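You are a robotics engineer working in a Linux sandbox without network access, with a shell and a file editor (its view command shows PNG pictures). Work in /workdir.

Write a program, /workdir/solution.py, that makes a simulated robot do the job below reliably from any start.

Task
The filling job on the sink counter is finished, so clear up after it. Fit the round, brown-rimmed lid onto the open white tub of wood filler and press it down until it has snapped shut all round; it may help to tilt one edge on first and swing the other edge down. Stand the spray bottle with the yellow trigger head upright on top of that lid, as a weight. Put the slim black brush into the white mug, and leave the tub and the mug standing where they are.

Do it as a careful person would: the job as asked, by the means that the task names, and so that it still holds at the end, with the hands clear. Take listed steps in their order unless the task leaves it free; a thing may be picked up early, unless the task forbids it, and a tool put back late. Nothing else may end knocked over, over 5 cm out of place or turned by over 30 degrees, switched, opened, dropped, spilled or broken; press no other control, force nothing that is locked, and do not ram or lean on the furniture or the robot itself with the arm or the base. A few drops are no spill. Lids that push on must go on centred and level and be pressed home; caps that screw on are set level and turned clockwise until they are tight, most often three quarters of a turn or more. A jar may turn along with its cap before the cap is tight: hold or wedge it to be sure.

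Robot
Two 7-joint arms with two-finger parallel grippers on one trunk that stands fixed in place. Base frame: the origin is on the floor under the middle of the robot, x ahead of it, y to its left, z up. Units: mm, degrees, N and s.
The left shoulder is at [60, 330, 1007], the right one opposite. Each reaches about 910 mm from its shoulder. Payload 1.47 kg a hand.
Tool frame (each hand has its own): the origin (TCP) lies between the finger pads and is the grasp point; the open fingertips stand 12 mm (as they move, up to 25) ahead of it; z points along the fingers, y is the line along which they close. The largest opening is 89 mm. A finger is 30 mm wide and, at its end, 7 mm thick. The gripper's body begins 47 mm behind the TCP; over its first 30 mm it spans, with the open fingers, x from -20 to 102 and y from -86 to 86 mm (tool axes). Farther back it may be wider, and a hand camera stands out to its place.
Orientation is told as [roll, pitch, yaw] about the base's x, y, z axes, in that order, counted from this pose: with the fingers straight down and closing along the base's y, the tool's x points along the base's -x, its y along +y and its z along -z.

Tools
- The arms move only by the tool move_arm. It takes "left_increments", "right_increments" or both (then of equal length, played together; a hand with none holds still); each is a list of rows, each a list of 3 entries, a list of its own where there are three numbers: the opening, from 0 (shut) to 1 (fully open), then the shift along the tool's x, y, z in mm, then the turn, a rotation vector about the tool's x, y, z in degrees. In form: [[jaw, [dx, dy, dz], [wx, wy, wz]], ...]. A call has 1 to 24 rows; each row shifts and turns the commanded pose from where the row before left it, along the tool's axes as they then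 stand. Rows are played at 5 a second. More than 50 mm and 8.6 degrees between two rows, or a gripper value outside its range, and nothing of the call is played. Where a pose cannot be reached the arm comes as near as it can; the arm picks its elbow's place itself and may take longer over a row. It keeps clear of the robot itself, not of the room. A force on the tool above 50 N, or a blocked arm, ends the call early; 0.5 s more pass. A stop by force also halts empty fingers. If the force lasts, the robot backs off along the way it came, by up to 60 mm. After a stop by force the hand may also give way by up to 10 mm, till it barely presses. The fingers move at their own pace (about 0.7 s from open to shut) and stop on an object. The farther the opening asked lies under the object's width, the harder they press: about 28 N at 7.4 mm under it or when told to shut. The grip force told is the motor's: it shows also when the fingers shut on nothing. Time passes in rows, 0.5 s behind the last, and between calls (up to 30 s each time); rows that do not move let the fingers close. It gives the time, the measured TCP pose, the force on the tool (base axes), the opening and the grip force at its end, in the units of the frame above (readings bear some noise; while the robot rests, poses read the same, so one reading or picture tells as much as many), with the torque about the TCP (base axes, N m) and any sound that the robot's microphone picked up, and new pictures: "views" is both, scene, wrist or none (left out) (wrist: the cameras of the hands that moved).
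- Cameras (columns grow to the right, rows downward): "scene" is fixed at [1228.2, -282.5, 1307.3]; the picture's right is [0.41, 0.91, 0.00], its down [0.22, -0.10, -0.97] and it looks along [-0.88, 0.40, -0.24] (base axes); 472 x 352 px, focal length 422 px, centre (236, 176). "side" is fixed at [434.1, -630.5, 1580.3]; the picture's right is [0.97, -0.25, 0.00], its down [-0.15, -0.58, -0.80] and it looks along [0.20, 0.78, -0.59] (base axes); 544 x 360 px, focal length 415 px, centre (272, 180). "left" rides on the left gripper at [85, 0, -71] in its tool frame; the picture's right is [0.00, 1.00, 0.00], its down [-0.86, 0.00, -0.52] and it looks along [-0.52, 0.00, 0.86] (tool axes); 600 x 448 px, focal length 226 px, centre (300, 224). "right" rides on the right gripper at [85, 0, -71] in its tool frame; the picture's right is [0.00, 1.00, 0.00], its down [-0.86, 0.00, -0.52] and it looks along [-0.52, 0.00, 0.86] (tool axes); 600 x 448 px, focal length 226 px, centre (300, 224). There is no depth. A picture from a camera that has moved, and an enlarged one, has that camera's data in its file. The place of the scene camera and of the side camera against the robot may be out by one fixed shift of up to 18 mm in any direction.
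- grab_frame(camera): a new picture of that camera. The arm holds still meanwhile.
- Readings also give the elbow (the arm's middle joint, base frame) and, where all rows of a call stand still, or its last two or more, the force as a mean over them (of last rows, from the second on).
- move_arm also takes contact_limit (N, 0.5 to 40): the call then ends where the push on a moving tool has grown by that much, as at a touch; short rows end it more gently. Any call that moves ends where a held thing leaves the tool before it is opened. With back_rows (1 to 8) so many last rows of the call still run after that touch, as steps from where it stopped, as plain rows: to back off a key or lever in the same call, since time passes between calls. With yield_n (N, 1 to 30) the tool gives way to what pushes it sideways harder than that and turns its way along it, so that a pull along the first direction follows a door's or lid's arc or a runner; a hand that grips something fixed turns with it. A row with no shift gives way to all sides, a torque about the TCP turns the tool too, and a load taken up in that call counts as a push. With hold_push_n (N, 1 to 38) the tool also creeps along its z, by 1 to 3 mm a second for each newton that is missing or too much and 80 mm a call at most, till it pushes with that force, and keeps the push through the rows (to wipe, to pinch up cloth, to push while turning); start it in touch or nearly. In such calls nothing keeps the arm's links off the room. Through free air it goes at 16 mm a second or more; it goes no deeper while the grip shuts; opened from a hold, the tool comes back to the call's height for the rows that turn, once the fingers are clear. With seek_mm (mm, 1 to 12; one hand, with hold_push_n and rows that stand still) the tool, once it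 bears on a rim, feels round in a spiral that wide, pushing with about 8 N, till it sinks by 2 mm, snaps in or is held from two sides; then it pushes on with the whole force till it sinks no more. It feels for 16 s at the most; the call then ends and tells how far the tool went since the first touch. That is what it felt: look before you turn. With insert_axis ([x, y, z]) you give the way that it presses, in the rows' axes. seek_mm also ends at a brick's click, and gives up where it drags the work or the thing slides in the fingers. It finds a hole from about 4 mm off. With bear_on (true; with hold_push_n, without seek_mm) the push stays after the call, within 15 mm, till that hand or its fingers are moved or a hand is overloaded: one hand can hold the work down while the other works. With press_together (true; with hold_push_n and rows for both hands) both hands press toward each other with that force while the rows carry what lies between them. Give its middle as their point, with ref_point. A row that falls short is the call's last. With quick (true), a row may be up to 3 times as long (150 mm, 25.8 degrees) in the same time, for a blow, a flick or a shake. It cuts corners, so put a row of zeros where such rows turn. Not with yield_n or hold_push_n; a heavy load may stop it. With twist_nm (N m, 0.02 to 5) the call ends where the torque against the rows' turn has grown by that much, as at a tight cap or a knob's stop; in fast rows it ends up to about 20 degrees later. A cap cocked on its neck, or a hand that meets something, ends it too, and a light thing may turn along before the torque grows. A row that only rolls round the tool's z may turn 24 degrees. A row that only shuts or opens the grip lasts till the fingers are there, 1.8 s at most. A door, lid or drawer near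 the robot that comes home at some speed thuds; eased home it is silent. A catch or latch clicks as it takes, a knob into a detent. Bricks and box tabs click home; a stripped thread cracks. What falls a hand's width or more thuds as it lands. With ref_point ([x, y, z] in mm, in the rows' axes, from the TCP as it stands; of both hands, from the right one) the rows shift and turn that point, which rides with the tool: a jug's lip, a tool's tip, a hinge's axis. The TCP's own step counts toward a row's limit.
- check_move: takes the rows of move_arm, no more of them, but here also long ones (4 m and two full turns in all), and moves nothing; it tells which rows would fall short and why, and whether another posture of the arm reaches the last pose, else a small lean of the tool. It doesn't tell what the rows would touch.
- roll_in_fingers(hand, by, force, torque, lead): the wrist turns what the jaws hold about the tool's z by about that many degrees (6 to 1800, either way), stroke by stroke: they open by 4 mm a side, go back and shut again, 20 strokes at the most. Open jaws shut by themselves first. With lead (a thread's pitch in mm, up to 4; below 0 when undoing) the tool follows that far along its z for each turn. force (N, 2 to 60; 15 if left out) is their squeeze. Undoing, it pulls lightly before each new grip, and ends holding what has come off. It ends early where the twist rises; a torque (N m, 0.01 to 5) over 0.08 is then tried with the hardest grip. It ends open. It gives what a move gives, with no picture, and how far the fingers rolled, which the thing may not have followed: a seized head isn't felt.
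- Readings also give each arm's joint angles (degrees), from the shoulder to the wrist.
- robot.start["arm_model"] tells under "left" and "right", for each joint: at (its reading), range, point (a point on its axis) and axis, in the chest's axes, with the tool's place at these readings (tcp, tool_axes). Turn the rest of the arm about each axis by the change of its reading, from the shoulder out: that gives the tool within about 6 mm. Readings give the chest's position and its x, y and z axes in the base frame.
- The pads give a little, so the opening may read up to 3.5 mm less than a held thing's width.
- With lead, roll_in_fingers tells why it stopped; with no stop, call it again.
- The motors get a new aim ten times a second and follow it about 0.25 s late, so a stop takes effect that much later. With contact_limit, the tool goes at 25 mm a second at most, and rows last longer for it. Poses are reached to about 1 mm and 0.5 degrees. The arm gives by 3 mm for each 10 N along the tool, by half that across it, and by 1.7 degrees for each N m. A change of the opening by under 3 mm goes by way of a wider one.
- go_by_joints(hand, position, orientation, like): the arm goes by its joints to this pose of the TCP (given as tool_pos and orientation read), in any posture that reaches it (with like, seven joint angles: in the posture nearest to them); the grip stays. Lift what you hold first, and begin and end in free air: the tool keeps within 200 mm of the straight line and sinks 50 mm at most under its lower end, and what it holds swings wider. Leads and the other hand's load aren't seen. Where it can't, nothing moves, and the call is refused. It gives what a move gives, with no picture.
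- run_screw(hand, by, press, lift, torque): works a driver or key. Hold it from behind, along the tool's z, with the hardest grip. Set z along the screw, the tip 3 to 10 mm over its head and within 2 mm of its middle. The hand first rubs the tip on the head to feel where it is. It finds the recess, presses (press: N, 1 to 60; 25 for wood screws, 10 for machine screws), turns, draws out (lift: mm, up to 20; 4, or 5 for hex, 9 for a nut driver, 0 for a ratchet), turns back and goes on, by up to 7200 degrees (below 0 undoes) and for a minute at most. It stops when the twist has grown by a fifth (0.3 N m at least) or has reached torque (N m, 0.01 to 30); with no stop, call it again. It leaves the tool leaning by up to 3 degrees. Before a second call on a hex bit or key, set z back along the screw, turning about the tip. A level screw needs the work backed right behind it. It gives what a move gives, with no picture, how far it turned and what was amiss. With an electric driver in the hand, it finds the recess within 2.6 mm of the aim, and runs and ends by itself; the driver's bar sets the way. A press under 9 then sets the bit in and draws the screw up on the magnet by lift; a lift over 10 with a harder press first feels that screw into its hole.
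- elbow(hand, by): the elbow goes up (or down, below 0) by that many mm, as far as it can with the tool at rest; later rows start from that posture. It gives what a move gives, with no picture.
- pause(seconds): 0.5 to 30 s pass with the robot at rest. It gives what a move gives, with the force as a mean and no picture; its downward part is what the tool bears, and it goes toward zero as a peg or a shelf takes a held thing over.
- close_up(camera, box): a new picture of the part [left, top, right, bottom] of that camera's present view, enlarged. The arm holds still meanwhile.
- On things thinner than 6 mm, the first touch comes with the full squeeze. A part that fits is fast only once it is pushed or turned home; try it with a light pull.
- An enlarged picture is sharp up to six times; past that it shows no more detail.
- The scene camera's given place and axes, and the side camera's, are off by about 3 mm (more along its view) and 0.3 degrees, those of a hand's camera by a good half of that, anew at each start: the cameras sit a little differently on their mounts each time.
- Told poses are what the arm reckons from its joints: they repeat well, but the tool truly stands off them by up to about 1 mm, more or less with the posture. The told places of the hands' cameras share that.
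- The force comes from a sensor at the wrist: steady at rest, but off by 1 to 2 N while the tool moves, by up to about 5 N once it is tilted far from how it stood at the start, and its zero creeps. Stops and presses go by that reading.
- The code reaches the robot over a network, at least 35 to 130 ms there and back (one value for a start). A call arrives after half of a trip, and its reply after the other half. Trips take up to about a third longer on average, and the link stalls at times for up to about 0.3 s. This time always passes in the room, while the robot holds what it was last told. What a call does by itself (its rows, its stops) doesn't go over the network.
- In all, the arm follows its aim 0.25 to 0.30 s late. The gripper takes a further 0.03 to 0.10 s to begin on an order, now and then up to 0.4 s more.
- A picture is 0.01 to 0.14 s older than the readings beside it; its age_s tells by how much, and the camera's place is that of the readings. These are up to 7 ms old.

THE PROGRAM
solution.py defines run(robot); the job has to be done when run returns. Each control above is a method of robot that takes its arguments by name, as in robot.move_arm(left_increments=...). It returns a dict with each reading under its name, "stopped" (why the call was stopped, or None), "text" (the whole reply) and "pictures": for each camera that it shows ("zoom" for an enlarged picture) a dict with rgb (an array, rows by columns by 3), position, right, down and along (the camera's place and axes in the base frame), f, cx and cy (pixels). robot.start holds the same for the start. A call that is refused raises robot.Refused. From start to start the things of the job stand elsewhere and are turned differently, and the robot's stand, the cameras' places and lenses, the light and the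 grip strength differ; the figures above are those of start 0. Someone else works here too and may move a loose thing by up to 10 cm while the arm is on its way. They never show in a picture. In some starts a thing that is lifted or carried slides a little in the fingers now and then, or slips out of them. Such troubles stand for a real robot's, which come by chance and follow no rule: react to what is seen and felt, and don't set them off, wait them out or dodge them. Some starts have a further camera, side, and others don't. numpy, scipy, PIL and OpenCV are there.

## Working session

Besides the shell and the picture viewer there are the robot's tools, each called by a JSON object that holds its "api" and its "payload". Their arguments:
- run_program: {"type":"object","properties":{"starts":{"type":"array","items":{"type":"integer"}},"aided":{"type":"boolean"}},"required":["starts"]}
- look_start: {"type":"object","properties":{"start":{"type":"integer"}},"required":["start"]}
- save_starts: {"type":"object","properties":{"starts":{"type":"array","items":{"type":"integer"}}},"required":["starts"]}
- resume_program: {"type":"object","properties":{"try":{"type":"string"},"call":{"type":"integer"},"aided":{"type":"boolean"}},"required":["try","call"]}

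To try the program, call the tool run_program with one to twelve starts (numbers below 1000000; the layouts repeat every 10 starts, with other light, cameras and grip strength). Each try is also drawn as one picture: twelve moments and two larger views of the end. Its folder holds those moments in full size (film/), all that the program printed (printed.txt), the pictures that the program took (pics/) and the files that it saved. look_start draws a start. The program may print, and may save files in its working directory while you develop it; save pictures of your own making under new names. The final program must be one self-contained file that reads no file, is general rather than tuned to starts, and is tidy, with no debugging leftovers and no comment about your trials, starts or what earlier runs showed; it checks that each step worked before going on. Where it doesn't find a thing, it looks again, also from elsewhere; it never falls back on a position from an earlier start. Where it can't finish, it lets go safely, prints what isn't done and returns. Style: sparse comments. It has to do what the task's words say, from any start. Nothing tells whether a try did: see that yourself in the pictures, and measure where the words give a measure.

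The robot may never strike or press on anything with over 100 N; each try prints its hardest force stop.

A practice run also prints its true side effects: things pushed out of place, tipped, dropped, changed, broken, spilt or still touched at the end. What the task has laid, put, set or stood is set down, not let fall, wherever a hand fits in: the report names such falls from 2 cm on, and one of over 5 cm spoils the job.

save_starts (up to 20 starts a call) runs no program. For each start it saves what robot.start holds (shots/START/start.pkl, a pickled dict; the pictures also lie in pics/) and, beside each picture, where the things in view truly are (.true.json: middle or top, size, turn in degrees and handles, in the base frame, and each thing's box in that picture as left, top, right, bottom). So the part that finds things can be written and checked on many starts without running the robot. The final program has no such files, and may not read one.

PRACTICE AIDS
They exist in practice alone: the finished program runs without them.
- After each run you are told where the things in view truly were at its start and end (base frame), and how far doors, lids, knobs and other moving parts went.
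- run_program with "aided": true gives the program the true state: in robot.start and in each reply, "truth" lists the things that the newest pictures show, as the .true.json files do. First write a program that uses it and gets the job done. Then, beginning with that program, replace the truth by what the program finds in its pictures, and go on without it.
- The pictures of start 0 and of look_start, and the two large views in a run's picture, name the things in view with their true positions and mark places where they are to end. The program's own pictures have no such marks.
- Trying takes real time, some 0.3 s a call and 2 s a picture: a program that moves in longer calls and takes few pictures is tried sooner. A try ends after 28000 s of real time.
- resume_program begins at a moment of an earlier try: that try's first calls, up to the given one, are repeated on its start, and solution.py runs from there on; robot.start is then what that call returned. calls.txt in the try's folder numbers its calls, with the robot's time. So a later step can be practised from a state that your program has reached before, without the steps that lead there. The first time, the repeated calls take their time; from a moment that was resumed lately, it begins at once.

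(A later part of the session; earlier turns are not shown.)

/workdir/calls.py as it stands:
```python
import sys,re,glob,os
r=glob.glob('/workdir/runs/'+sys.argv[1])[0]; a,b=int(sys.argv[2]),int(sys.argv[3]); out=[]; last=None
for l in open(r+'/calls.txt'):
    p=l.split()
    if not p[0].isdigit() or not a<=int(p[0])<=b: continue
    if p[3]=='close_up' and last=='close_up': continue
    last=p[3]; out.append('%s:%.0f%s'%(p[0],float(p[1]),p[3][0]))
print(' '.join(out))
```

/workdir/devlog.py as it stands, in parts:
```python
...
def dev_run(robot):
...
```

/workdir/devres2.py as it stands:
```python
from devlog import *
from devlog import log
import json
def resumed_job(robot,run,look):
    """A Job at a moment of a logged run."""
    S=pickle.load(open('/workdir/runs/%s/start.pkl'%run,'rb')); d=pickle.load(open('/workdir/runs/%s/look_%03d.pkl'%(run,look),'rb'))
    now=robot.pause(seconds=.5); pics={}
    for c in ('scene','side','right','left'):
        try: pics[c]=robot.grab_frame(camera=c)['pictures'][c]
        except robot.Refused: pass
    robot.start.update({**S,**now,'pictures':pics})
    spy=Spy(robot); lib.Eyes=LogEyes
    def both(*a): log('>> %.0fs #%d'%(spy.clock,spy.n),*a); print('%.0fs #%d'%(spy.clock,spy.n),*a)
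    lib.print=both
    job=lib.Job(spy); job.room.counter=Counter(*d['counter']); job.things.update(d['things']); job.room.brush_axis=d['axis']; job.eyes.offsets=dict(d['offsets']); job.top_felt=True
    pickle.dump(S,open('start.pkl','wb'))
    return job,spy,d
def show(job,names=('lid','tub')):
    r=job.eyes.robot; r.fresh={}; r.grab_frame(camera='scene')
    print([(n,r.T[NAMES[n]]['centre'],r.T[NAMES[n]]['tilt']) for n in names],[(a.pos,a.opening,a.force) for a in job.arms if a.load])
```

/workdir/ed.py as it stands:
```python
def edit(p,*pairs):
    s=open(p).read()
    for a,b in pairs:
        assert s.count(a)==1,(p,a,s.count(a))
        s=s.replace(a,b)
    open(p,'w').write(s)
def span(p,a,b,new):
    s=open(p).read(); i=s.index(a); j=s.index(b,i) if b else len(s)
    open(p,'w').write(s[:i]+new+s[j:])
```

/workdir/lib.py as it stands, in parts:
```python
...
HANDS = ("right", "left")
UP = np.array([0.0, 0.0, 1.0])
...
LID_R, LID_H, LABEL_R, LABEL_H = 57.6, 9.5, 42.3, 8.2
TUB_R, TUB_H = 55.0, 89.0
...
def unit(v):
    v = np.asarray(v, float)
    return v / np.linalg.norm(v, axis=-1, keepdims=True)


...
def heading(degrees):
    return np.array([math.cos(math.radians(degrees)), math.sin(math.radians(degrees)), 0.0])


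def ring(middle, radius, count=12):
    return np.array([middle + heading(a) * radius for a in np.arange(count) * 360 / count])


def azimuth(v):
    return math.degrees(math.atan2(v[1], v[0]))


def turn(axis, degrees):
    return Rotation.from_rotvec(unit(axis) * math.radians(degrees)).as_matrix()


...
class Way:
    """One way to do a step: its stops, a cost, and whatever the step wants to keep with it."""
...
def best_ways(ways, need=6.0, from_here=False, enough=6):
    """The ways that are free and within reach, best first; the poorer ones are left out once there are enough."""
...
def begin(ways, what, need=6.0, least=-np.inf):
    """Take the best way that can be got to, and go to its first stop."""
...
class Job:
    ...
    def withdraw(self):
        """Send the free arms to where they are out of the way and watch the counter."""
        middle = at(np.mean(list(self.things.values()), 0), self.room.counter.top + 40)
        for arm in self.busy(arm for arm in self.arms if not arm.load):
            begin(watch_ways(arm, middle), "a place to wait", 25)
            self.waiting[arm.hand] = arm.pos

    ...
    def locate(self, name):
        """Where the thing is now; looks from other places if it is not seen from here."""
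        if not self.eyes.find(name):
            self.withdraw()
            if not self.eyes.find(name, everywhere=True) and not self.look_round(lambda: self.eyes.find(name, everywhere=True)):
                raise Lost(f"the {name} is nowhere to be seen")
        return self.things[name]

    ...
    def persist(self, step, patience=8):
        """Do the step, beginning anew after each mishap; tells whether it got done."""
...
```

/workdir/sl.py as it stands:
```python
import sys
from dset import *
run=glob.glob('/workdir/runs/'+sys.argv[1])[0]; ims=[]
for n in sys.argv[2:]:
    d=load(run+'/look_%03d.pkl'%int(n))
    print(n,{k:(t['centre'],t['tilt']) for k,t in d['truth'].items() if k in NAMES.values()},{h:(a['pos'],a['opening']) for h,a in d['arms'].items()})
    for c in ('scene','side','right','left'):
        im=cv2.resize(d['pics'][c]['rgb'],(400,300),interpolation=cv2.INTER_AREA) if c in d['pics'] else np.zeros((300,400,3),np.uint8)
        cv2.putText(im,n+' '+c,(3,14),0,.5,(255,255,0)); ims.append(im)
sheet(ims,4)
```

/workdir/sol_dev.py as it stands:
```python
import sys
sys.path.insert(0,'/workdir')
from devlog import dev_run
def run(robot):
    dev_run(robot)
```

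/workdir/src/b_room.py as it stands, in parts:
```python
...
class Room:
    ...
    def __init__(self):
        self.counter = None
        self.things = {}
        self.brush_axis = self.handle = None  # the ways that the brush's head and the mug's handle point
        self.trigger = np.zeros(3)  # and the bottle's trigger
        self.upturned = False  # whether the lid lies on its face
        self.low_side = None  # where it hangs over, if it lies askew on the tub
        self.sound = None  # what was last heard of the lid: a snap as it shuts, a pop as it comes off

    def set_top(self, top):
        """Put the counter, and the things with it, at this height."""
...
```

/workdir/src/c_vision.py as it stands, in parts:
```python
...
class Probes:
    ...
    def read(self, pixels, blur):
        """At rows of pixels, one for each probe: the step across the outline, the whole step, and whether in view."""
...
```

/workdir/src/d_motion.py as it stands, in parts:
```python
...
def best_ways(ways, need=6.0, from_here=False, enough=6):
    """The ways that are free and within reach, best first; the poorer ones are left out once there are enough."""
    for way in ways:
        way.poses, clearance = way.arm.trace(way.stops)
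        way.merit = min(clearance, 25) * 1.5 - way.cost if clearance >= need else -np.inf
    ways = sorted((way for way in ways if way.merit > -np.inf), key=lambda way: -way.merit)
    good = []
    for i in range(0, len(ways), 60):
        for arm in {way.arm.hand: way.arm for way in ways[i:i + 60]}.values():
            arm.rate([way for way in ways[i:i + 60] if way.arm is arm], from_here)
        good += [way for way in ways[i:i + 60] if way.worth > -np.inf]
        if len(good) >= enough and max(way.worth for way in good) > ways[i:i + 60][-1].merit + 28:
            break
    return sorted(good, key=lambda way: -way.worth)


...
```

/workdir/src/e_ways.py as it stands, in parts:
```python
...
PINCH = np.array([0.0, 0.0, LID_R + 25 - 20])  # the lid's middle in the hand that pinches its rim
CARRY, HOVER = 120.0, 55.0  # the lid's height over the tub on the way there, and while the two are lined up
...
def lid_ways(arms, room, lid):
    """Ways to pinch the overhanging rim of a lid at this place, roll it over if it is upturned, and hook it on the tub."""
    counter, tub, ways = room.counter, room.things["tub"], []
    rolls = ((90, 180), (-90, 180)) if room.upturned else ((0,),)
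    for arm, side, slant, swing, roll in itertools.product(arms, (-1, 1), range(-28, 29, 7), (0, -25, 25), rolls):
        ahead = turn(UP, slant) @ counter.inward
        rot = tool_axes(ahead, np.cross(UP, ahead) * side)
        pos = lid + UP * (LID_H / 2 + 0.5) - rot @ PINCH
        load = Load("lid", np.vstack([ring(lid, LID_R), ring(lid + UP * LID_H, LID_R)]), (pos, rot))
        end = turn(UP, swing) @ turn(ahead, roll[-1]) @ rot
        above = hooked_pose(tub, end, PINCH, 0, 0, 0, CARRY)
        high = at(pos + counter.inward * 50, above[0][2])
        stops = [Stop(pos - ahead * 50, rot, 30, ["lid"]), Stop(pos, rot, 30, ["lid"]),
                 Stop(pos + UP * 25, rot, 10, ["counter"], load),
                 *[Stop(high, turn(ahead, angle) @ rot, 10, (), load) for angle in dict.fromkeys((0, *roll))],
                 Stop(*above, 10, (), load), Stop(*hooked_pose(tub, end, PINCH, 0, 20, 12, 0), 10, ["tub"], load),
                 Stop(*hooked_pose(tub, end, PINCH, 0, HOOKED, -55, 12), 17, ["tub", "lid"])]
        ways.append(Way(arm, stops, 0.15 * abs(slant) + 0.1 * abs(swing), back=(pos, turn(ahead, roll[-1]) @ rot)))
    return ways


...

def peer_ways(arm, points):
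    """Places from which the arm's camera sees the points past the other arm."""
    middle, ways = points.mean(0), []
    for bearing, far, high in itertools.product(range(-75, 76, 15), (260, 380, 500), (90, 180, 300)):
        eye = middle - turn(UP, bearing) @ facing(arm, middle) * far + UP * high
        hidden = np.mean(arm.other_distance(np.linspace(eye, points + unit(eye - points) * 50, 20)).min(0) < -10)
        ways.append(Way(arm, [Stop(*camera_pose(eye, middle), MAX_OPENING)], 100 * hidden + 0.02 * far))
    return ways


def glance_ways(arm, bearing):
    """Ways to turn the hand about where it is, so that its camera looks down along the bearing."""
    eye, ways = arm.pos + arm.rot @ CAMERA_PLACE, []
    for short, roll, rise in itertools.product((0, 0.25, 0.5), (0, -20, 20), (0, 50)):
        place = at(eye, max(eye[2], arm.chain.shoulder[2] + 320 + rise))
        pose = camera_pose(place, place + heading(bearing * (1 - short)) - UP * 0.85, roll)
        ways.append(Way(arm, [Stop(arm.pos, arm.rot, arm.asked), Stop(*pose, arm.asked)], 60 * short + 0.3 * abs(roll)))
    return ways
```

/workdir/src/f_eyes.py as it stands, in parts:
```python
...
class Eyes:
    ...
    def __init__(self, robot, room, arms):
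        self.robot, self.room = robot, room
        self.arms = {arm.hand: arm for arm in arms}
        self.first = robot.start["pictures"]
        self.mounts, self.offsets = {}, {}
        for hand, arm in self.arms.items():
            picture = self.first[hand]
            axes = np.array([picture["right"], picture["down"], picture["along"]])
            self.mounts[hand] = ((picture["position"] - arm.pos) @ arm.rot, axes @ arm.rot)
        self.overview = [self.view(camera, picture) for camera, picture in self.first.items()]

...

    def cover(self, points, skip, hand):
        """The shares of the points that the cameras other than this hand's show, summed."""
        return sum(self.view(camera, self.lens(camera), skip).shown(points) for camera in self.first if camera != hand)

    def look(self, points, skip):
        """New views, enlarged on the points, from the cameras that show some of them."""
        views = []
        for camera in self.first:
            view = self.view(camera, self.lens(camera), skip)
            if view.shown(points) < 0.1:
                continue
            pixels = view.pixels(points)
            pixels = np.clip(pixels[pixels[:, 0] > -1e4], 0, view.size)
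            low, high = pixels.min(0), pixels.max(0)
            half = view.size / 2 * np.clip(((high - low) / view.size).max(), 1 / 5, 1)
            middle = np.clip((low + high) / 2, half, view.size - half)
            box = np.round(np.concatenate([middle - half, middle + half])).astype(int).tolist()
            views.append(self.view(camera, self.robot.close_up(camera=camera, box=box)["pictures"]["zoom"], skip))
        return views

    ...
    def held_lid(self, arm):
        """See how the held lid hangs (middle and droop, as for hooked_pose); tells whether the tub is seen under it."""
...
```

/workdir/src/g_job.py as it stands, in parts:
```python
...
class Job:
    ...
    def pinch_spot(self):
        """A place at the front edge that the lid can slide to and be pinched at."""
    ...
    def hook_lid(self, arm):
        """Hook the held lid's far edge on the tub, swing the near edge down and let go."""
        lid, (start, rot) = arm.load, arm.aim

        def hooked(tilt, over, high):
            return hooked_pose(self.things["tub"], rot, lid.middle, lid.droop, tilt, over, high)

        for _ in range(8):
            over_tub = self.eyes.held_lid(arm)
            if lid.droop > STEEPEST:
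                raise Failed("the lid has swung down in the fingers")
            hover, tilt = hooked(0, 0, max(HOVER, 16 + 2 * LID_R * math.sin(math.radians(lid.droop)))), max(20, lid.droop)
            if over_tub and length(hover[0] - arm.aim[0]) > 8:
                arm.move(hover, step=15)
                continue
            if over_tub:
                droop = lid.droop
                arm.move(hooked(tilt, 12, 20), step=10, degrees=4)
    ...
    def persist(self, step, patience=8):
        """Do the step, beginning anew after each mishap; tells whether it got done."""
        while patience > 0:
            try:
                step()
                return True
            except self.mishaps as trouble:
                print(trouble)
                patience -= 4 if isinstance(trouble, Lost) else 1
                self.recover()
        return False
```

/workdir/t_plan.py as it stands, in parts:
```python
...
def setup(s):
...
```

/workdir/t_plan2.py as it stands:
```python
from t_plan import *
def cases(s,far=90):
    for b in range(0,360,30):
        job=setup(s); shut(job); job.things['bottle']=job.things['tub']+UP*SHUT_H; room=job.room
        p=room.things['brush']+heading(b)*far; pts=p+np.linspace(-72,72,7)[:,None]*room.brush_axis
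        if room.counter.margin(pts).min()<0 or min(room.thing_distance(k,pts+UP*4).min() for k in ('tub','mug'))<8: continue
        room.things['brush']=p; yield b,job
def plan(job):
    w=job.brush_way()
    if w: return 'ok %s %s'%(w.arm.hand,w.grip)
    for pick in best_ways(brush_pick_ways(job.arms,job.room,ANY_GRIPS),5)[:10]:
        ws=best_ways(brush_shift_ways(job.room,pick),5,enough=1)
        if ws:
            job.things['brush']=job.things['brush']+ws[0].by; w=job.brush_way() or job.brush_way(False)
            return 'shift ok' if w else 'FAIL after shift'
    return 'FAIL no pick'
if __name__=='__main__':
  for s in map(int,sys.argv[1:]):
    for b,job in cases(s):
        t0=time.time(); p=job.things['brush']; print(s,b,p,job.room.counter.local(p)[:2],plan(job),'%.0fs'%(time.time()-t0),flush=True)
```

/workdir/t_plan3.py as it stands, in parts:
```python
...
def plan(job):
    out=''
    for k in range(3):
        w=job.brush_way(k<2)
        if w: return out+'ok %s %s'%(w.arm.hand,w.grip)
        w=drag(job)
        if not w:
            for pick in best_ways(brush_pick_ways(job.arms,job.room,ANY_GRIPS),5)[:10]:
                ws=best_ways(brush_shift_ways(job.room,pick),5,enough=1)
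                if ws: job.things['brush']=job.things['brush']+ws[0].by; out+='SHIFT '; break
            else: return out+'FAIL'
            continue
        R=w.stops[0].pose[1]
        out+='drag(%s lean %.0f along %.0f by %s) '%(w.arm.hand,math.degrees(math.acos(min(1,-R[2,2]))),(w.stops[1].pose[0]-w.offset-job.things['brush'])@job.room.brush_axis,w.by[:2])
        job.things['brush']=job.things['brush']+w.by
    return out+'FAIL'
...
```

```bash
cd /workdir && python - <<'E'
from ed import *
edit('src/b_room.py',('''        self.things = {}
''','''        self.things, self.cameras = {}, []
'''))
edit('src/f_eyes.py',('''        self.mounts, self.offsets = {}, {}
''','''        self.mounts, self.offsets = {}, {}
        room.cameras = [np.array(picture["position"]) for camera, picture in self.first.items() if camera not in HANDS]
'''))
edit('src/e_ways.py',('''        ways.append(Way(arm, stops, 0.15 * abs(slant) + 0.1 * abs(swing), back=(pos, turn(ahead, roll[-1]) @ rot)))
''','''        hidden = max(0, min(unit(tub + UP * (TUB_H + CARRY) - eye) @ end[:, 2] for eye in room.cameras) - 0.8)
        ways.append(Way(arm, stops, 0.15 * abs(slant) + 0.1 * abs(swing) + 200 * hidden, back=(pos, turn(ahead, roll[-1]) @ rot)))
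'''))
edit('src/g_job.py',('''        for _ in range(8):
            over_tub = self.eyes.held_lid(arm)
''','''        rim = ring(start + rot @ PINCH, LID_R)
        if self.eyes.cover(rim, ("lid", "tub"), arm.hand) < 0.4:
            begin(peer_ways(arm.other, rim), "a place to look from", 25)
        for _ in range(8):
            over_tub = self.eyes.held_lid(arm)
'''))
E
./build.sh; cat > t_x.py <<'E'
from t_plan import *
job=setup(4)
spot=job.pinch_spot(); job.things['lid']=spot
for cams in ([[397,425,1359]],[[411,441,1391]],[[397,425,1359],[900,-300,1700]],[[250,425,1359]],[[600,425,1359]]):
    job.room.cameras=[np.array(c,float) for c in cams]
    w=best_ways(lid_ways(job.arms,job.room,spot),3)
    m=job.things['tub']+UP*(TUB_H+CARRY)
    print([(x.arm.hand,round(x.worth),round(x.cost),round(azimuth(x.stops[-1].pose[1][:,2])),round(math.degrees(math.acos(unit(m-job.room.cameras[0])@x.stops[-3].pose[1][:,2])))) for x in w[:4]])
E
OMP_NUM_THREADS=1 python t_x.py; OMP_NUM_THREADS=1 python - <<'E'
import re
s=open('/workdir/t_plan3.py').read()
s=s[:s.index("        if not w:\n            for pick")]+"        if not w: return out+'FAIL'\n"+s[s.index("        R=w.stops[0]"):]
open('/workdir/t_plan3.py','w').write(s)
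E
OMP_NUM_THREADS=1 python t_plan3.py 0 0
```

```text
[('right', 38, 3, -55, 35), ('right', 28, 16, -62, 29), ('right', 22, 2, -30, 59), ('right', 21, 6, -51, 39)]
[('right', 41, 0, -55, 37), ('right', 30, 14, -62, 30), ('right', 23, 6, -51, 40), ('right', 21, 24, -69, 24)]
[('right', 44, 5, -94, 13), ('right', 43, 4, -87, 12), ('right', 43, 2, -69, 23), ('right', 42, 2, -80, 14)]
[('right', 24, 17, -55, 28), ('right', 16, 27, -62, 21), ('right', 16, 29, -101, 24), ('right', 13, 35, -94, 18)]
[('right', 43, 1, -62, 40), ('right', 41, 0, -55, 46), ('right', 36, 10, -69, 33), ('right', 33, 1, -62, 40)]
0 30 drag(left lean 30 along -0 by [-116.  -59.]) ok left (1, 136, 0, 0, -1) 4s
0 270 drag(left lean 45 along -35 by [-75.  49.]) ok left (1, 136, 15, 0, -1) 4s
2 0 drag(left lean 45 along 55 by [-90.   5.]) ok left (1, 136, 0, 0, 1) 5s
```

```bash
cd /workdir && cat > solution.py <<'E'
import sys
sys.path.insert(0,'/workdir')
from devres2 import *
def run(robot):
    job,spy,d=resumed_job(robot,'057_start83',40)
    job.eyes.first.pop('side',None)
    job.room.handle=heading(87); job.room.sound='snap'
    orig=job.drag_brush
    def drag(): orig(); show(job,('brush','mug'))
    job.drag_brush=drag
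    print(job.persist(job.stow_brush))
E
```

```text
(no output)
```

{"api": "resume_program", "payload": {"try": "057_start83", "call": 270, "aided": true}}

```text
start 83: the program ran to its end; ended at 469 s after 68 calls; force stops 0; side effects: none; picture: runs/058_start83/film.png
truly, at the start (base frame, mm): wood filler tub middle [624.0, -172.0, 990.0], turned 120.0 degrees; spray bottle of green cleaner middle [572.0, 175.0, 1064.0], turned -45.0 degrees; lid middle [490.0, -245.0, 950.0], turned -45.0 degrees; black detail brush middle [549.0, 35.0, 949.0], turned -92.0 degrees; enamel mug middle [740.0, -36.0, 985.0], turned 87.0 degrees; spray trigger middle [552.0, 195.0, 1196.0], turned to -0.0 degrees (shut 0.0, open 18.0); spray head middle [567.0, 180.0, 1100.0], turned -45.0 degrees
truly, at the end (base frame, mm): wood filler tub middle [623.0, -171.0, 990.0], turned 120.0 degrees; spray bottle of green cleaner middle [624.0, -170.0, 1157.0], turned -50.0 degrees; lid middle [623.0, -171.0, 1033.0], turned -44.0 degrees; black detail brush middle [718.0, -38.0, 1016.0], turned -2.0 degrees; enamel mug middle [742.0, -36.0, 985.0], turned 87.0 degrees; spray trigger middle [605.0, -148.0, 1289.0], turned to -0.0 degrees (shut 0.0, open 18.0); spray head middle [619.0, -164.0, 1193.0], turned -50.0 degrees
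truly, parts that move: spray trigger turns from 0 (shut) to 18 (open) degrees: -0 at the start, -0 to -0 on the way, -0 at the end; swing spout turns from -35 (shut) to 70 (open) degrees: 0 at the start, 0 to 0 on the way, 0 at the end; hot tap turns from 0 (shut) to 85 (open) degrees: 0 at the start, 0 to 0 on the way, 0 at the end; cold tap turns from 0 (shut) to 85 (open) degrees: 0 at the start, 0 to 0 on the way, 0 at the end
436s #35 brush (1, 136, 45, 0, 1) left [ 0.3 -0.9  0.3]
457s #48 in mug True [-1.3 -1.  -2.5] 9.1
True
```

```bash
cd /workdir && cat > solution.py <<'E'
import sys
sys.path.insert(0,'/workdir')
from devres2 import *
def run(robot):
    job,spy,d=resumed_job(robot,'057_start83',40)
    job.eyes.first.pop('side',None)
    job.room.handle=heading(87); job.room.sound='snap'
    orig=job.drag_brush
    def drag(): orig(); show(job,('brush','mug')); print(spy.T[NAMES['brush']]['yaw'])
    job.drag_brush=drag
    job.withdraw(); job.locate('brush'); drag()
    print(job.persist(job.stow_brush))
E
```

```text
(no output)
```

{"api": "resume_program", "payload": {"try": "057_start83", "call": 270, "aided": true}}

```text
start 83: the program ran to its end; ended at 503 s after 94 calls; force stops 0; side effects: none; picture: runs/059_start83/film.png
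truly, at the start (base frame, mm): wood filler tub middle [624.0, -172.0, 990.0], turned 120.0 degrees; spray bottle of green cleaner middle [572.0, 175.0, 1064.0], turned -45.0 degrees; lid middle [490.0, -245.0, 950.0], turned -45.0 degrees; black detail brush middle [549.0, 35.0, 949.0], turned -92.0 degrees; enamel mug middle [740.0, -36.0, 985.0], turned 87.0 degrees; spray trigger middle [552.0, 195.0, 1196.0], turned to -0.0 degrees (shut 0.0, open 18.0); spray head middle [567.0, 180.0, 1100.0], turned -45.0 degrees
truly, at the end (base frame, mm): wood filler tub middle [623.0, -171.0, 990.0], turned 120.0 degrees; spray bottle of green cleaner middle [624.0, -170.0, 1157.0], turned -50.0 degrees; lid middle [623.0, -171.0, 1033.0], turned -44.0 degrees; black detail brush middle [718.0, -35.0, 1017.0], turned -4.0 degrees; enamel mug middle [742.0, -36.0, 985.0], turned 87.0 degrees; spray trigger middle [605.0, -148.0, 1289.0], turned to -0.0 degrees (shut 0.0, open 18.0); spray head middle [619.0, -164.0, 1193.0], turned -50.0 degrees
truly, parts that move: spray trigger turns from 0 (shut) to 18 (open) degrees: -0 at the start, -0 to -0 on the way, -0 at the end; hot tap turns from 0 (shut) to 85 (open) degrees: 0 at the start, 0 to 0 on the way, 0 at the end; swing spout turns from -35 (shut) to 70 (open) degrees: 0 at the start, 0 to 0 on the way, 0 at the end; cold tap turns from 0 (shut) to 85 (open) degrees: 0 at the start, 0 to 0 on the way, 0 at the end
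414s #17 drag [-129.4  -12.2    0. ] [ 1.8  1.4 -2.1] [ 0.4  0.3 -0.9]
[('brush', [666.0, 21.0, 949.0], 1), ('mug', [740.0, -36.0, 985.0], 0)] []
36.0
466s #54 brush (1, 136, 15, 0, 1) left [0.3 0.9 0.4]
493s #74 in mug True [-1.5 -1.6  1.3] 9.1
True
```

```bash
cd /workdir && echo 1 > noside.txt && cat > solution.py <<'E'
import sys
sys.path.insert(0,'/workdir')
import devlog,lib,numpy as np
from devlog import dev_run
def run(robot):
    orig=lib.lid_ways
    def ways(arms,room,lid):
        room.cameras=[np.array([900.,-900,1700])]; return orig(arms,room,lid)
    lib.lid_ways=ways
    lib.Job.stand_bottle=lib.Job.stow_brush=lambda s:None
    dev_run(robot)
E
```

```text
(no output)
```

{"api": "run_program", "payload": {"starts": [84], "aided": true}}

```text
start 84: the program ran to its end; ended at 480 s after 343 calls; force stops 0; side effects: none; picture: runs/060_start84/film.png
truly, at the start (base frame, mm): wood filler tub middle [420.0, -569.0, 990.0], turned -90.0 degrees; spray bottle of green cleaner middle [615.0, -320.0, 1064.0], turned -90.0 degrees; lid middle [260.0, -559.0, 950.0], turned -90.0 degrees; black detail brush middle [438.0, -374.0, 949.0], turned 101.0 degrees; enamel mug middle [560.0, -524.0, 985.0], turned -90.0 degrees; spray head middle [615.0, -313.0, 1100.0], turned -90.0 degrees; spray trigger middle [615.0, -291.0, 1196.0], turned to -0.0 degrees (shut 0.0, open 18.0)
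truly, at the end (base frame, mm): wood filler tub middle [420.0, -568.0, 990.0], turned -90.0 degrees; spray bottle of green cleaner middle [615.0, -320.0, 1064.0], turned -90.0 degrees; lid middle [420.0, -568.0, 1033.0], turned -115.0 degrees; black detail brush middle [438.0, -374.0, 949.0], turned 101.0 degrees; enamel mug middle [560.0, -524.0, 985.0], turned -90.0 degrees; swing spout middle [520.0, -878.0, 1069.0], turned to 0.0 degrees (shut -35.0, open 70.0); hot tap middle [599.0, -851.0, 999.0], turned to 0.0 degrees (shut 0.0, open 85.0); spray head middle [615.0, -313.0, 1100.0], turned -90.0 degrees; spray trigger middle [615.0, -291.0, 1196.0], turned to -0.0 degrees (shut 0.0, open 18.0); cold tap middle [599.0, -953.0, 999.0], turned to 0.0 degrees (shut 0.0, open 85.0)
truly, parts that move: spray trigger turns from 0 (shut) to 18 (open) degrees: -0 at the start, -0 to -0 on the way, -0 at the end; swing spout turns from -35 (shut) to 70 (open) degrees: 0 at the start, 0 to 0 on the way, 0 at the end; hot tap turns from 0 (shut) to 85 (open) degrees: 0 at the start, 0 to 0 on the way, 0 at the end; cold tap turns from 0 (shut) to 85 (open) degrees: 0 at the start, 0 to 0 on the way, 0 at the end
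NO SIDE
147s #95 the lid is not seen in the fingers
198s #138 the lid is not seen in the fingers
252s #182 the lid is not seen in the fingers
269s #190 the right arm was stopped on its way
300s #225 the lid is not seen in the fingers
end 480s 343 calls
```

```bash
cd /workdir && sed -n '/held_lid/,$p' runs/060_start84/log.txt | cut -c1-200
```

```text
  147s #95 L18 held_lid the lid is not seen in the fingers [-0.1  0.  71.1  4. ] sc0/0 ri45/68 tilt 2
>> 147s #95 the lid is not seen in the fingers
  172s #109 L19 tub 16 [ 418.4 -566.6  945.1] moved 0 merit 1.71 sc93/100 ri85/100 le82/100 err [-1.6  2.4  0.1] 0.1s
  172s #112 L20 mug 16 [ 558.4 -506.6  945.1] moved 0 merit 1.68 sc80/93 ri81/100 le93/100 err [-1.6  2.4  0.1] 0.1s
  172s #115 L21 bottle 16 [ 610.6 -319.   945.1] moved 5 merit 0.93 sc58/100 ri66/100 le57/100 err [-4.4  1.   0.1] 0.2s
  172s #118 L22 lid 16 [ 333.7 -387.5  945.1] moved 1 merit 2.06 sc99/100 ri98/100 le96/100 err [-1.3  1.5 -0.2] 0.1s
  172s #121 L23 tub 16 [ 418.3 -566.6  945.1] moved 0 merit 1.71 sc93/100 ri86/100 le82/100 err [-1.7  2.4  0.1] 0.2s
  183s #127 L24 lid 16 [ 333.2 -388.8  945.1] moved 1 merit 1.61 sc89/89 ri66/100 le89/93 err [-1.8  0.2 -0.2] 0.1s
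  186s #131 L25 lid 16 [ 332.6 -385.6  945.1] moved 2 merit 1.09 sc61/61 ri55/100 le63/77 err [-2.4  3.4 -0.2] 0.2s
  198s #138 L26 held_lid the lid is not seen in the fingers [-1.2  0.6 70.1  1.2] sc0/0 ri43/66 tilt 1
>> 198s #138 the lid is not seen in the fingers
  224s #153 L27 tub 16 [ 418.4 -566.7  945.1] moved 0 merit 1.72 sc93/100 ri85/100 le83/100 err [-1.6  2.3  0.1] 0.1s
  224s #156 L28 mug 16 [ 558.6 -506.6  945.1] moved 0 merit 1.71 sc79/93 ri84/100 le94/100 err [-1.4  2.4  0.1] 0.1s
  224s #159 L29 bottle 16 [ 611.  -319.4  945.1] moved 0 merit 0.98 sc58/100 ri66/100 le63/100 err [-4.   0.6  0.1] 0.2s
  224s #162 L30 lid 16 [ 333.7 -387.8  945.1] moved 0 merit 2.09 sc100/100 ri98/100 le100/100 err [-1.3  2.2 -0.2] 0.1s
  224s #165 L31 tub 16 [ 418.5 -566.6  945.1] moved 0 merit 1.72 sc93/100 ri85/100 le83/100 err [-1.5  2.4  0.1] 0.2s
  238s #171 L32 lid 16 [ 333.5 -388.7  945.1] moved 1 merit 1.58 sc89/89 ri58/100 le95/95 err [-1.5  1.3 -0.2] 0.1s
  241s #175 L33 lid 16 [ 334.2 -389.   945.1] moved 1 merit 1.33 sc61/61 ri61/100 le83/83 err [-0.8  1.  -0.2] 0.1s
  252s #182 L34 held_lid the lid is not seen in the fingers [ 0.1  0.2 71.2  4. ] sc0/0 ri47/68 tilt 1
>> 252s #182 the lid is not seen in the fingers
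    STOP 190 stopped (right hand): the arm was blocked; the commanded pose is now the measured one
>> 269s #190 the right arm was stopped on its way
  274s #196 L35 tub 16 [ 418.4 -566.8  945.1] moved 0 merit 1.72 sc93/100 ri85/100 le83/100 err [-1.6  2.2  0.1] 0.2s
  274s #199 L36 mug 16 [ 558.3 -506.7  945.1] moved 0 merit 1.70 sc80/93 ri80/100 le96/100 err [-1.7  2.3  0.1] 0.1s
  274s #202 L37 bottle 16 [ 610.7 -319.2  945.1] moved 0 merit 0.98 sc58/100 ri66/100 le63/100 err [-4.3  0.8  0.1] 0.2s
  274s #205 L38 lid 16 [ 333.5 -388.7  945.1] moved 1 merit 2.03 sc100/100 ri96/100 le95/100 err [-1.5  2.3 -0.2] 0.1s
  274s #208 L39 tub 16 [ 418.3 -566.7  945.1] moved 0 merit 1.72 sc93/100 ri85/100 le83/100 err [-1.7  2.3  0.1] 0.2s
  286s #214 L40 lid 16 [ 332.5 -388.2  945.1] moved 1 merit 1.50 sc89/89 ri52/100 le93/95 err [-2.5  2.8 -0.2] 0.1s
  289s #218 L41 lid 16 [ 332.3 -386.6  945.1] moved 2 merit 1.41 sc61/61 ri71/100 le81/83 err [-2.7  4.4 -0.2] 0.1s
  300s #225 L42 held_lid the lid is not seen in the fingers [-0.5  0.5 72.5  1.2] sc0/0 ri41/62 tilt 1
>> 300s #225 the lid is not seen in the fingers
  331s #244 L43 tub 16 [ 418.  -566.3  945.1] moved 0 merit 1.73 sc93/100 ri85/100 le83/100 err [-2.   2.7  0.1] 0.2s
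  331s #247 L44 mug 16 [ 558.4 -505.9  945.1] moved 1 merit 1.68 sc79/93 ri81/100 le95/100 err [-1.6  3.1  0.1] 0.1s
  331s #250 L45 bottle 16 [ 610.2 -318.4  945.1] moved 1 merit 0.98 sc58/100 ri66/100 le63/100 err [-4.8  1.6  0.1] 0.2s
  331s #253 L46 lid 16 [ 332.9 -388.4  945.1] moved 1 merit 2.03 sc99/100 ri95/100 le97/100 err [-2.1  2.6 -0.2] 0.1s
  331s #256 L47 tub 16 [ 418.4 -566.1  945.1] moved 0 merit 1.73 sc93/100 ri86/100 le83/100 err [-1.6  2.9  0.1] 0.2s
  370s #264 L48 lid 16 [ 335.6 -389.1  945.1] moved 3 merit 1.76 sc91/91 ri77/100 le93/95 err [ 0.6  1.9 -0.2] 0.1s
  373s #268 L49 lid 16 [ 335.2 -386.3  945.1] moved 3 merit 1.38 sc65/65 ri66/100 le81/83 err [ 0.2  4.7 -0.2] 0.1s
  391s #280 L50 held_lid True [   2.6   -0.7   65.1    1.7  420.8 -568.6] sc0/0,52/68 ri54/66,64/66 le63/64,73/100 rel err [ 0.2 -1.   0.1] true rel [  0.   0. 207.] tilt 2
  393s #284 L51 held_lid True [   2.5   -0.5   65.1    1.8  420.8 -568.9] sc0/0,10/20 ri57/66,92/100 le68/71,69/100 rel err [ 0.2 -0.  -0. ] true rel [  0.   0. 142.] tilt 2
  403s #291 L52 held_lid True [   2.5   -0.7   64.8    1.8  420.6 -567.6] sc0/0,22/29 ri55/66,80/93 le63/71,54/94 rel err [ 0.9 -0.8 -0.2] true rel [ -1.  -1. 102.] tilt 12
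  430s #310 L53 lid 16 [ 418.4 -564.6 1027.6] moved 4 merit 1.39 sc74/74 ri54/87 le89/100 err [-0.6  3.4 -1.7] 0.1s
>> 449s #322 rim [93.3 93.5 93.5 93.5]
    heard 324  snap
>> 480s #343 pressed [91.8 91.9 91.7 91.8 91.8] snap
>> 480s #343 Done: shutting the tub.
>> 480s #343 Done: standing the bottle on the lid.
>> 480s #343 Done: putting the brush into the mug.
```

```bash
cd /workdir && python calls.py 060_start84 175 196; ls runs/060_start84/film runs/060_start84/pics | head -40; python sl.py 060_start84 34 50
```

```text
175:241c 176:242p 177:244m 178:245m 179:249m 180:252g 181:252c 183:257m 184:259m 185:261m 186:262m 187:264m 188:266m 189:268g 190:269g 191:271g 192:272m 193:274g 194:274c
runs/060_start84/film:
00_0s.png
01_46s.png
02_93s.png
03_116s.png
04_137s.png
05_167s.png
06_214s.png
07_252s.png
08_300s.png
09_363s.png
10_427s.png
11_480s.png

runs/060_start84/pics:
000_left.json
000_left.png
000_right.json
000_right.png
000_scene.json
000_scene.png
000_side.json
000_side.png
003_right.json
003_right.png
004_left.json
004_left.png
008_right.json
008_right.png
009_left.json
009_left.png
020_right.json
020_right.png
021_left.json
021_left.png
022_zoom.json
022_zoom.png
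023_zoom.json
023_zoom.png
024_zoom.json
34 {'wood filler tub': ([420.0, -569.0, 990.0], 0), 'spray bottle of green cleaner': ([615.0, -320.0, 1064.0], 0), 'lid': ([420.0, -569.0, 1152.0], 1), 'black detail brush': ([438.0, -374.0, 949.0], 1), 'enamel mug': ([560.0, -524.0, 985.0], 0)} {'right': (array([ 423.9, -505.2, 1154.6]), 9.2), 'left': (array([ 373.1, -178.7, 1354.7]), 88.8)}
50 {'wood filler tub': ([420.0, -569.0, 990.0], 0), 'spray bottle of green cleaner': ([615.0, -320.0, 1064.0], 0), 'lid': ([420.0, -569.0, 1152.0], 2), 'black detail brush': ([438.0, -374.0, 949.0], 1), 'enamel mug': ([560.0, -524.0, 985.0], 0)} {'right': (array([ 423.3, -504.5, 1154.7]), 9.2), 'left': (array([ 106.3, -320.8, 1283.5]), 88.8)}
```

View /workdir/runs/060_start84/film.png

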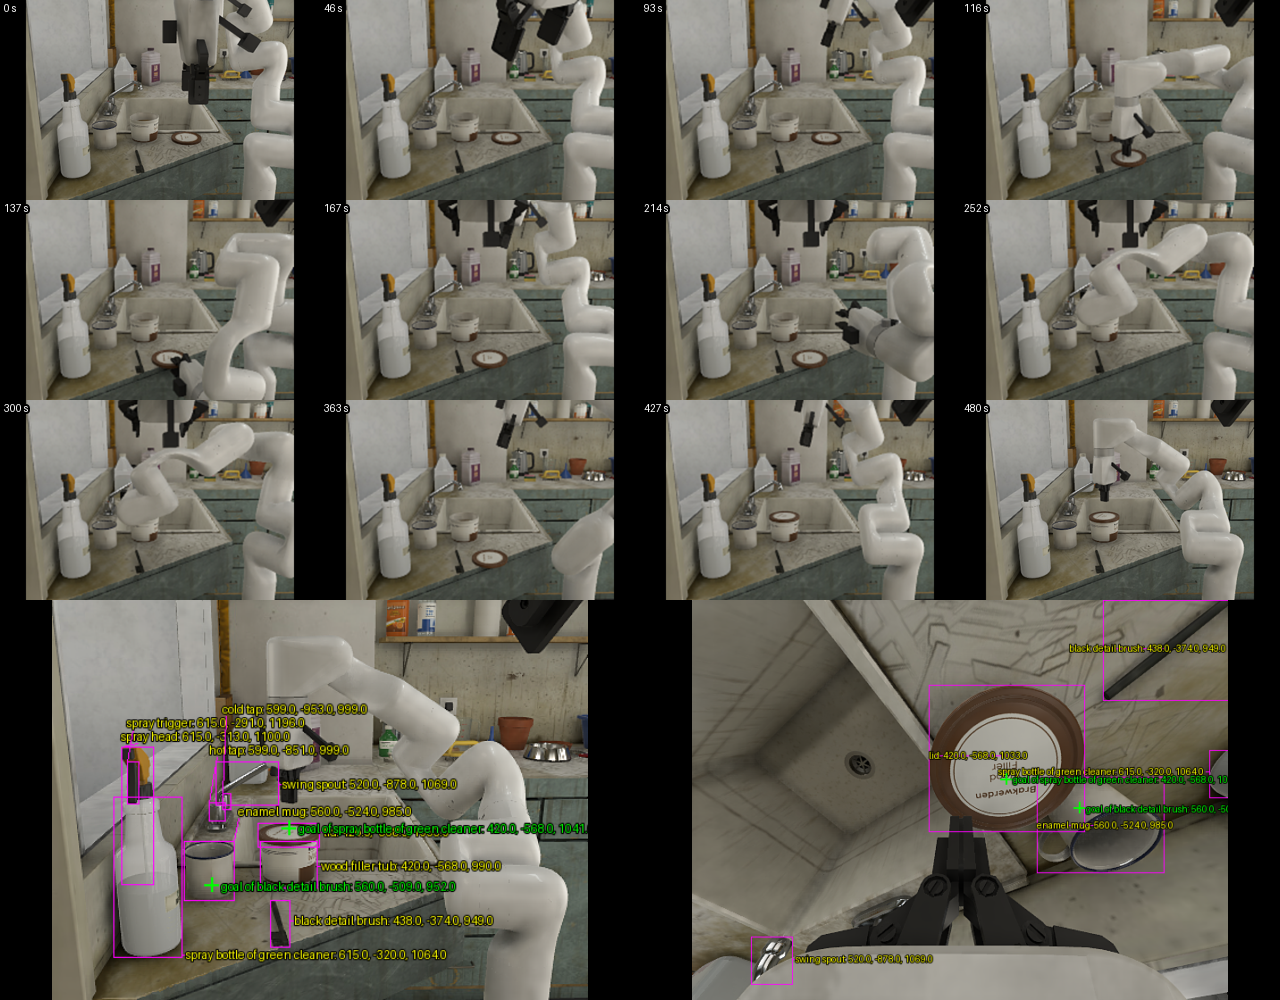

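```bash
cd /workdir && grep -l "blocked" runs/0[3-6]*/log.txt runs/0[3-6]*/printed.txt; grep -h "stopped on its way" runs/0[3-6]*/printed.txt | head; python - <<'E'
from ed import *
span('src/e_ways.py','def peer_ways','def glance_ways','')
edit('src/g_job.py',('''        rim = ring(start + rot @ PINCH, LID_R)
        if self.eyes.cover(rim, ("lid", "tub"), arm.hand) < 0.4:
            begin(peer_ways(arm.other, rim), "a place to look from", 25)
''',''),
('''        while patience > 0:
            try:
                step()
                return True
            except self.mishaps as trouble:
                print(trouble)
''','''        met, self.room.variety = [], 0
        while patience > 0:
            try:
                step()
                return True
            except self.mishaps as trouble:
                print(trouble)
                self.room.variety = 10 * met.count(str(trouble))
                met.append(str(trouble))
'''))
span('src/f_eyes.py','    def cover(self','    def look(self','')
edit('src/b_room.py',('''a pop as it comes off
''','''a pop as it comes off
        self.variety = 0  # how much worse than the best a way may be, once the same mishap has come again
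'''))
edit('src/d_motion.py',('''        way.merit = min(clearance, 25) * 1.5 - way.cost if clearance >= need else -np.inf
''','''        cost = way.cost + way.arm.room.variety * way.arm.random.random()
        way.merit = min(clearance, 25) * 1.5 - cost if clearance >= need else -np.inf
'''))
E
./build.sh; sed -n 186,192p runs/060_start84/calls.txt
```

```text
runs/060_start84/log.txt
269s #190 the right arm was stopped on its way
186 262.2 s move_arm
187 264.0 s move_arm
188 265.9 s move_arm
189 268.0 s go_by_joints
190 269.4 s go_by_joints
191 270.8 s go_by_joints
192 272.1 s move_arm
```

```bash
cd /workdir && echo 0.7 > noside.txt && cp sol_dev.py solution.py && OMP_NUM_THREADS=1 python t_plan3.py 0 0 && cp -r src src_bak6
```

```text
0 30 drag(left lean 45 along -0 by [-116.  -59.]) ok left (1, 136, 0, 0, -1) 8s
0 270 drag(left lean 30 along -35 by [-41.  80.]) ok left (1, 136, 0, 0, -1) 6s
2 0 drag(left lean 30 along 55 by [-90.   5.]) ok left (1, 136, 0, 0, -1) 7s
```

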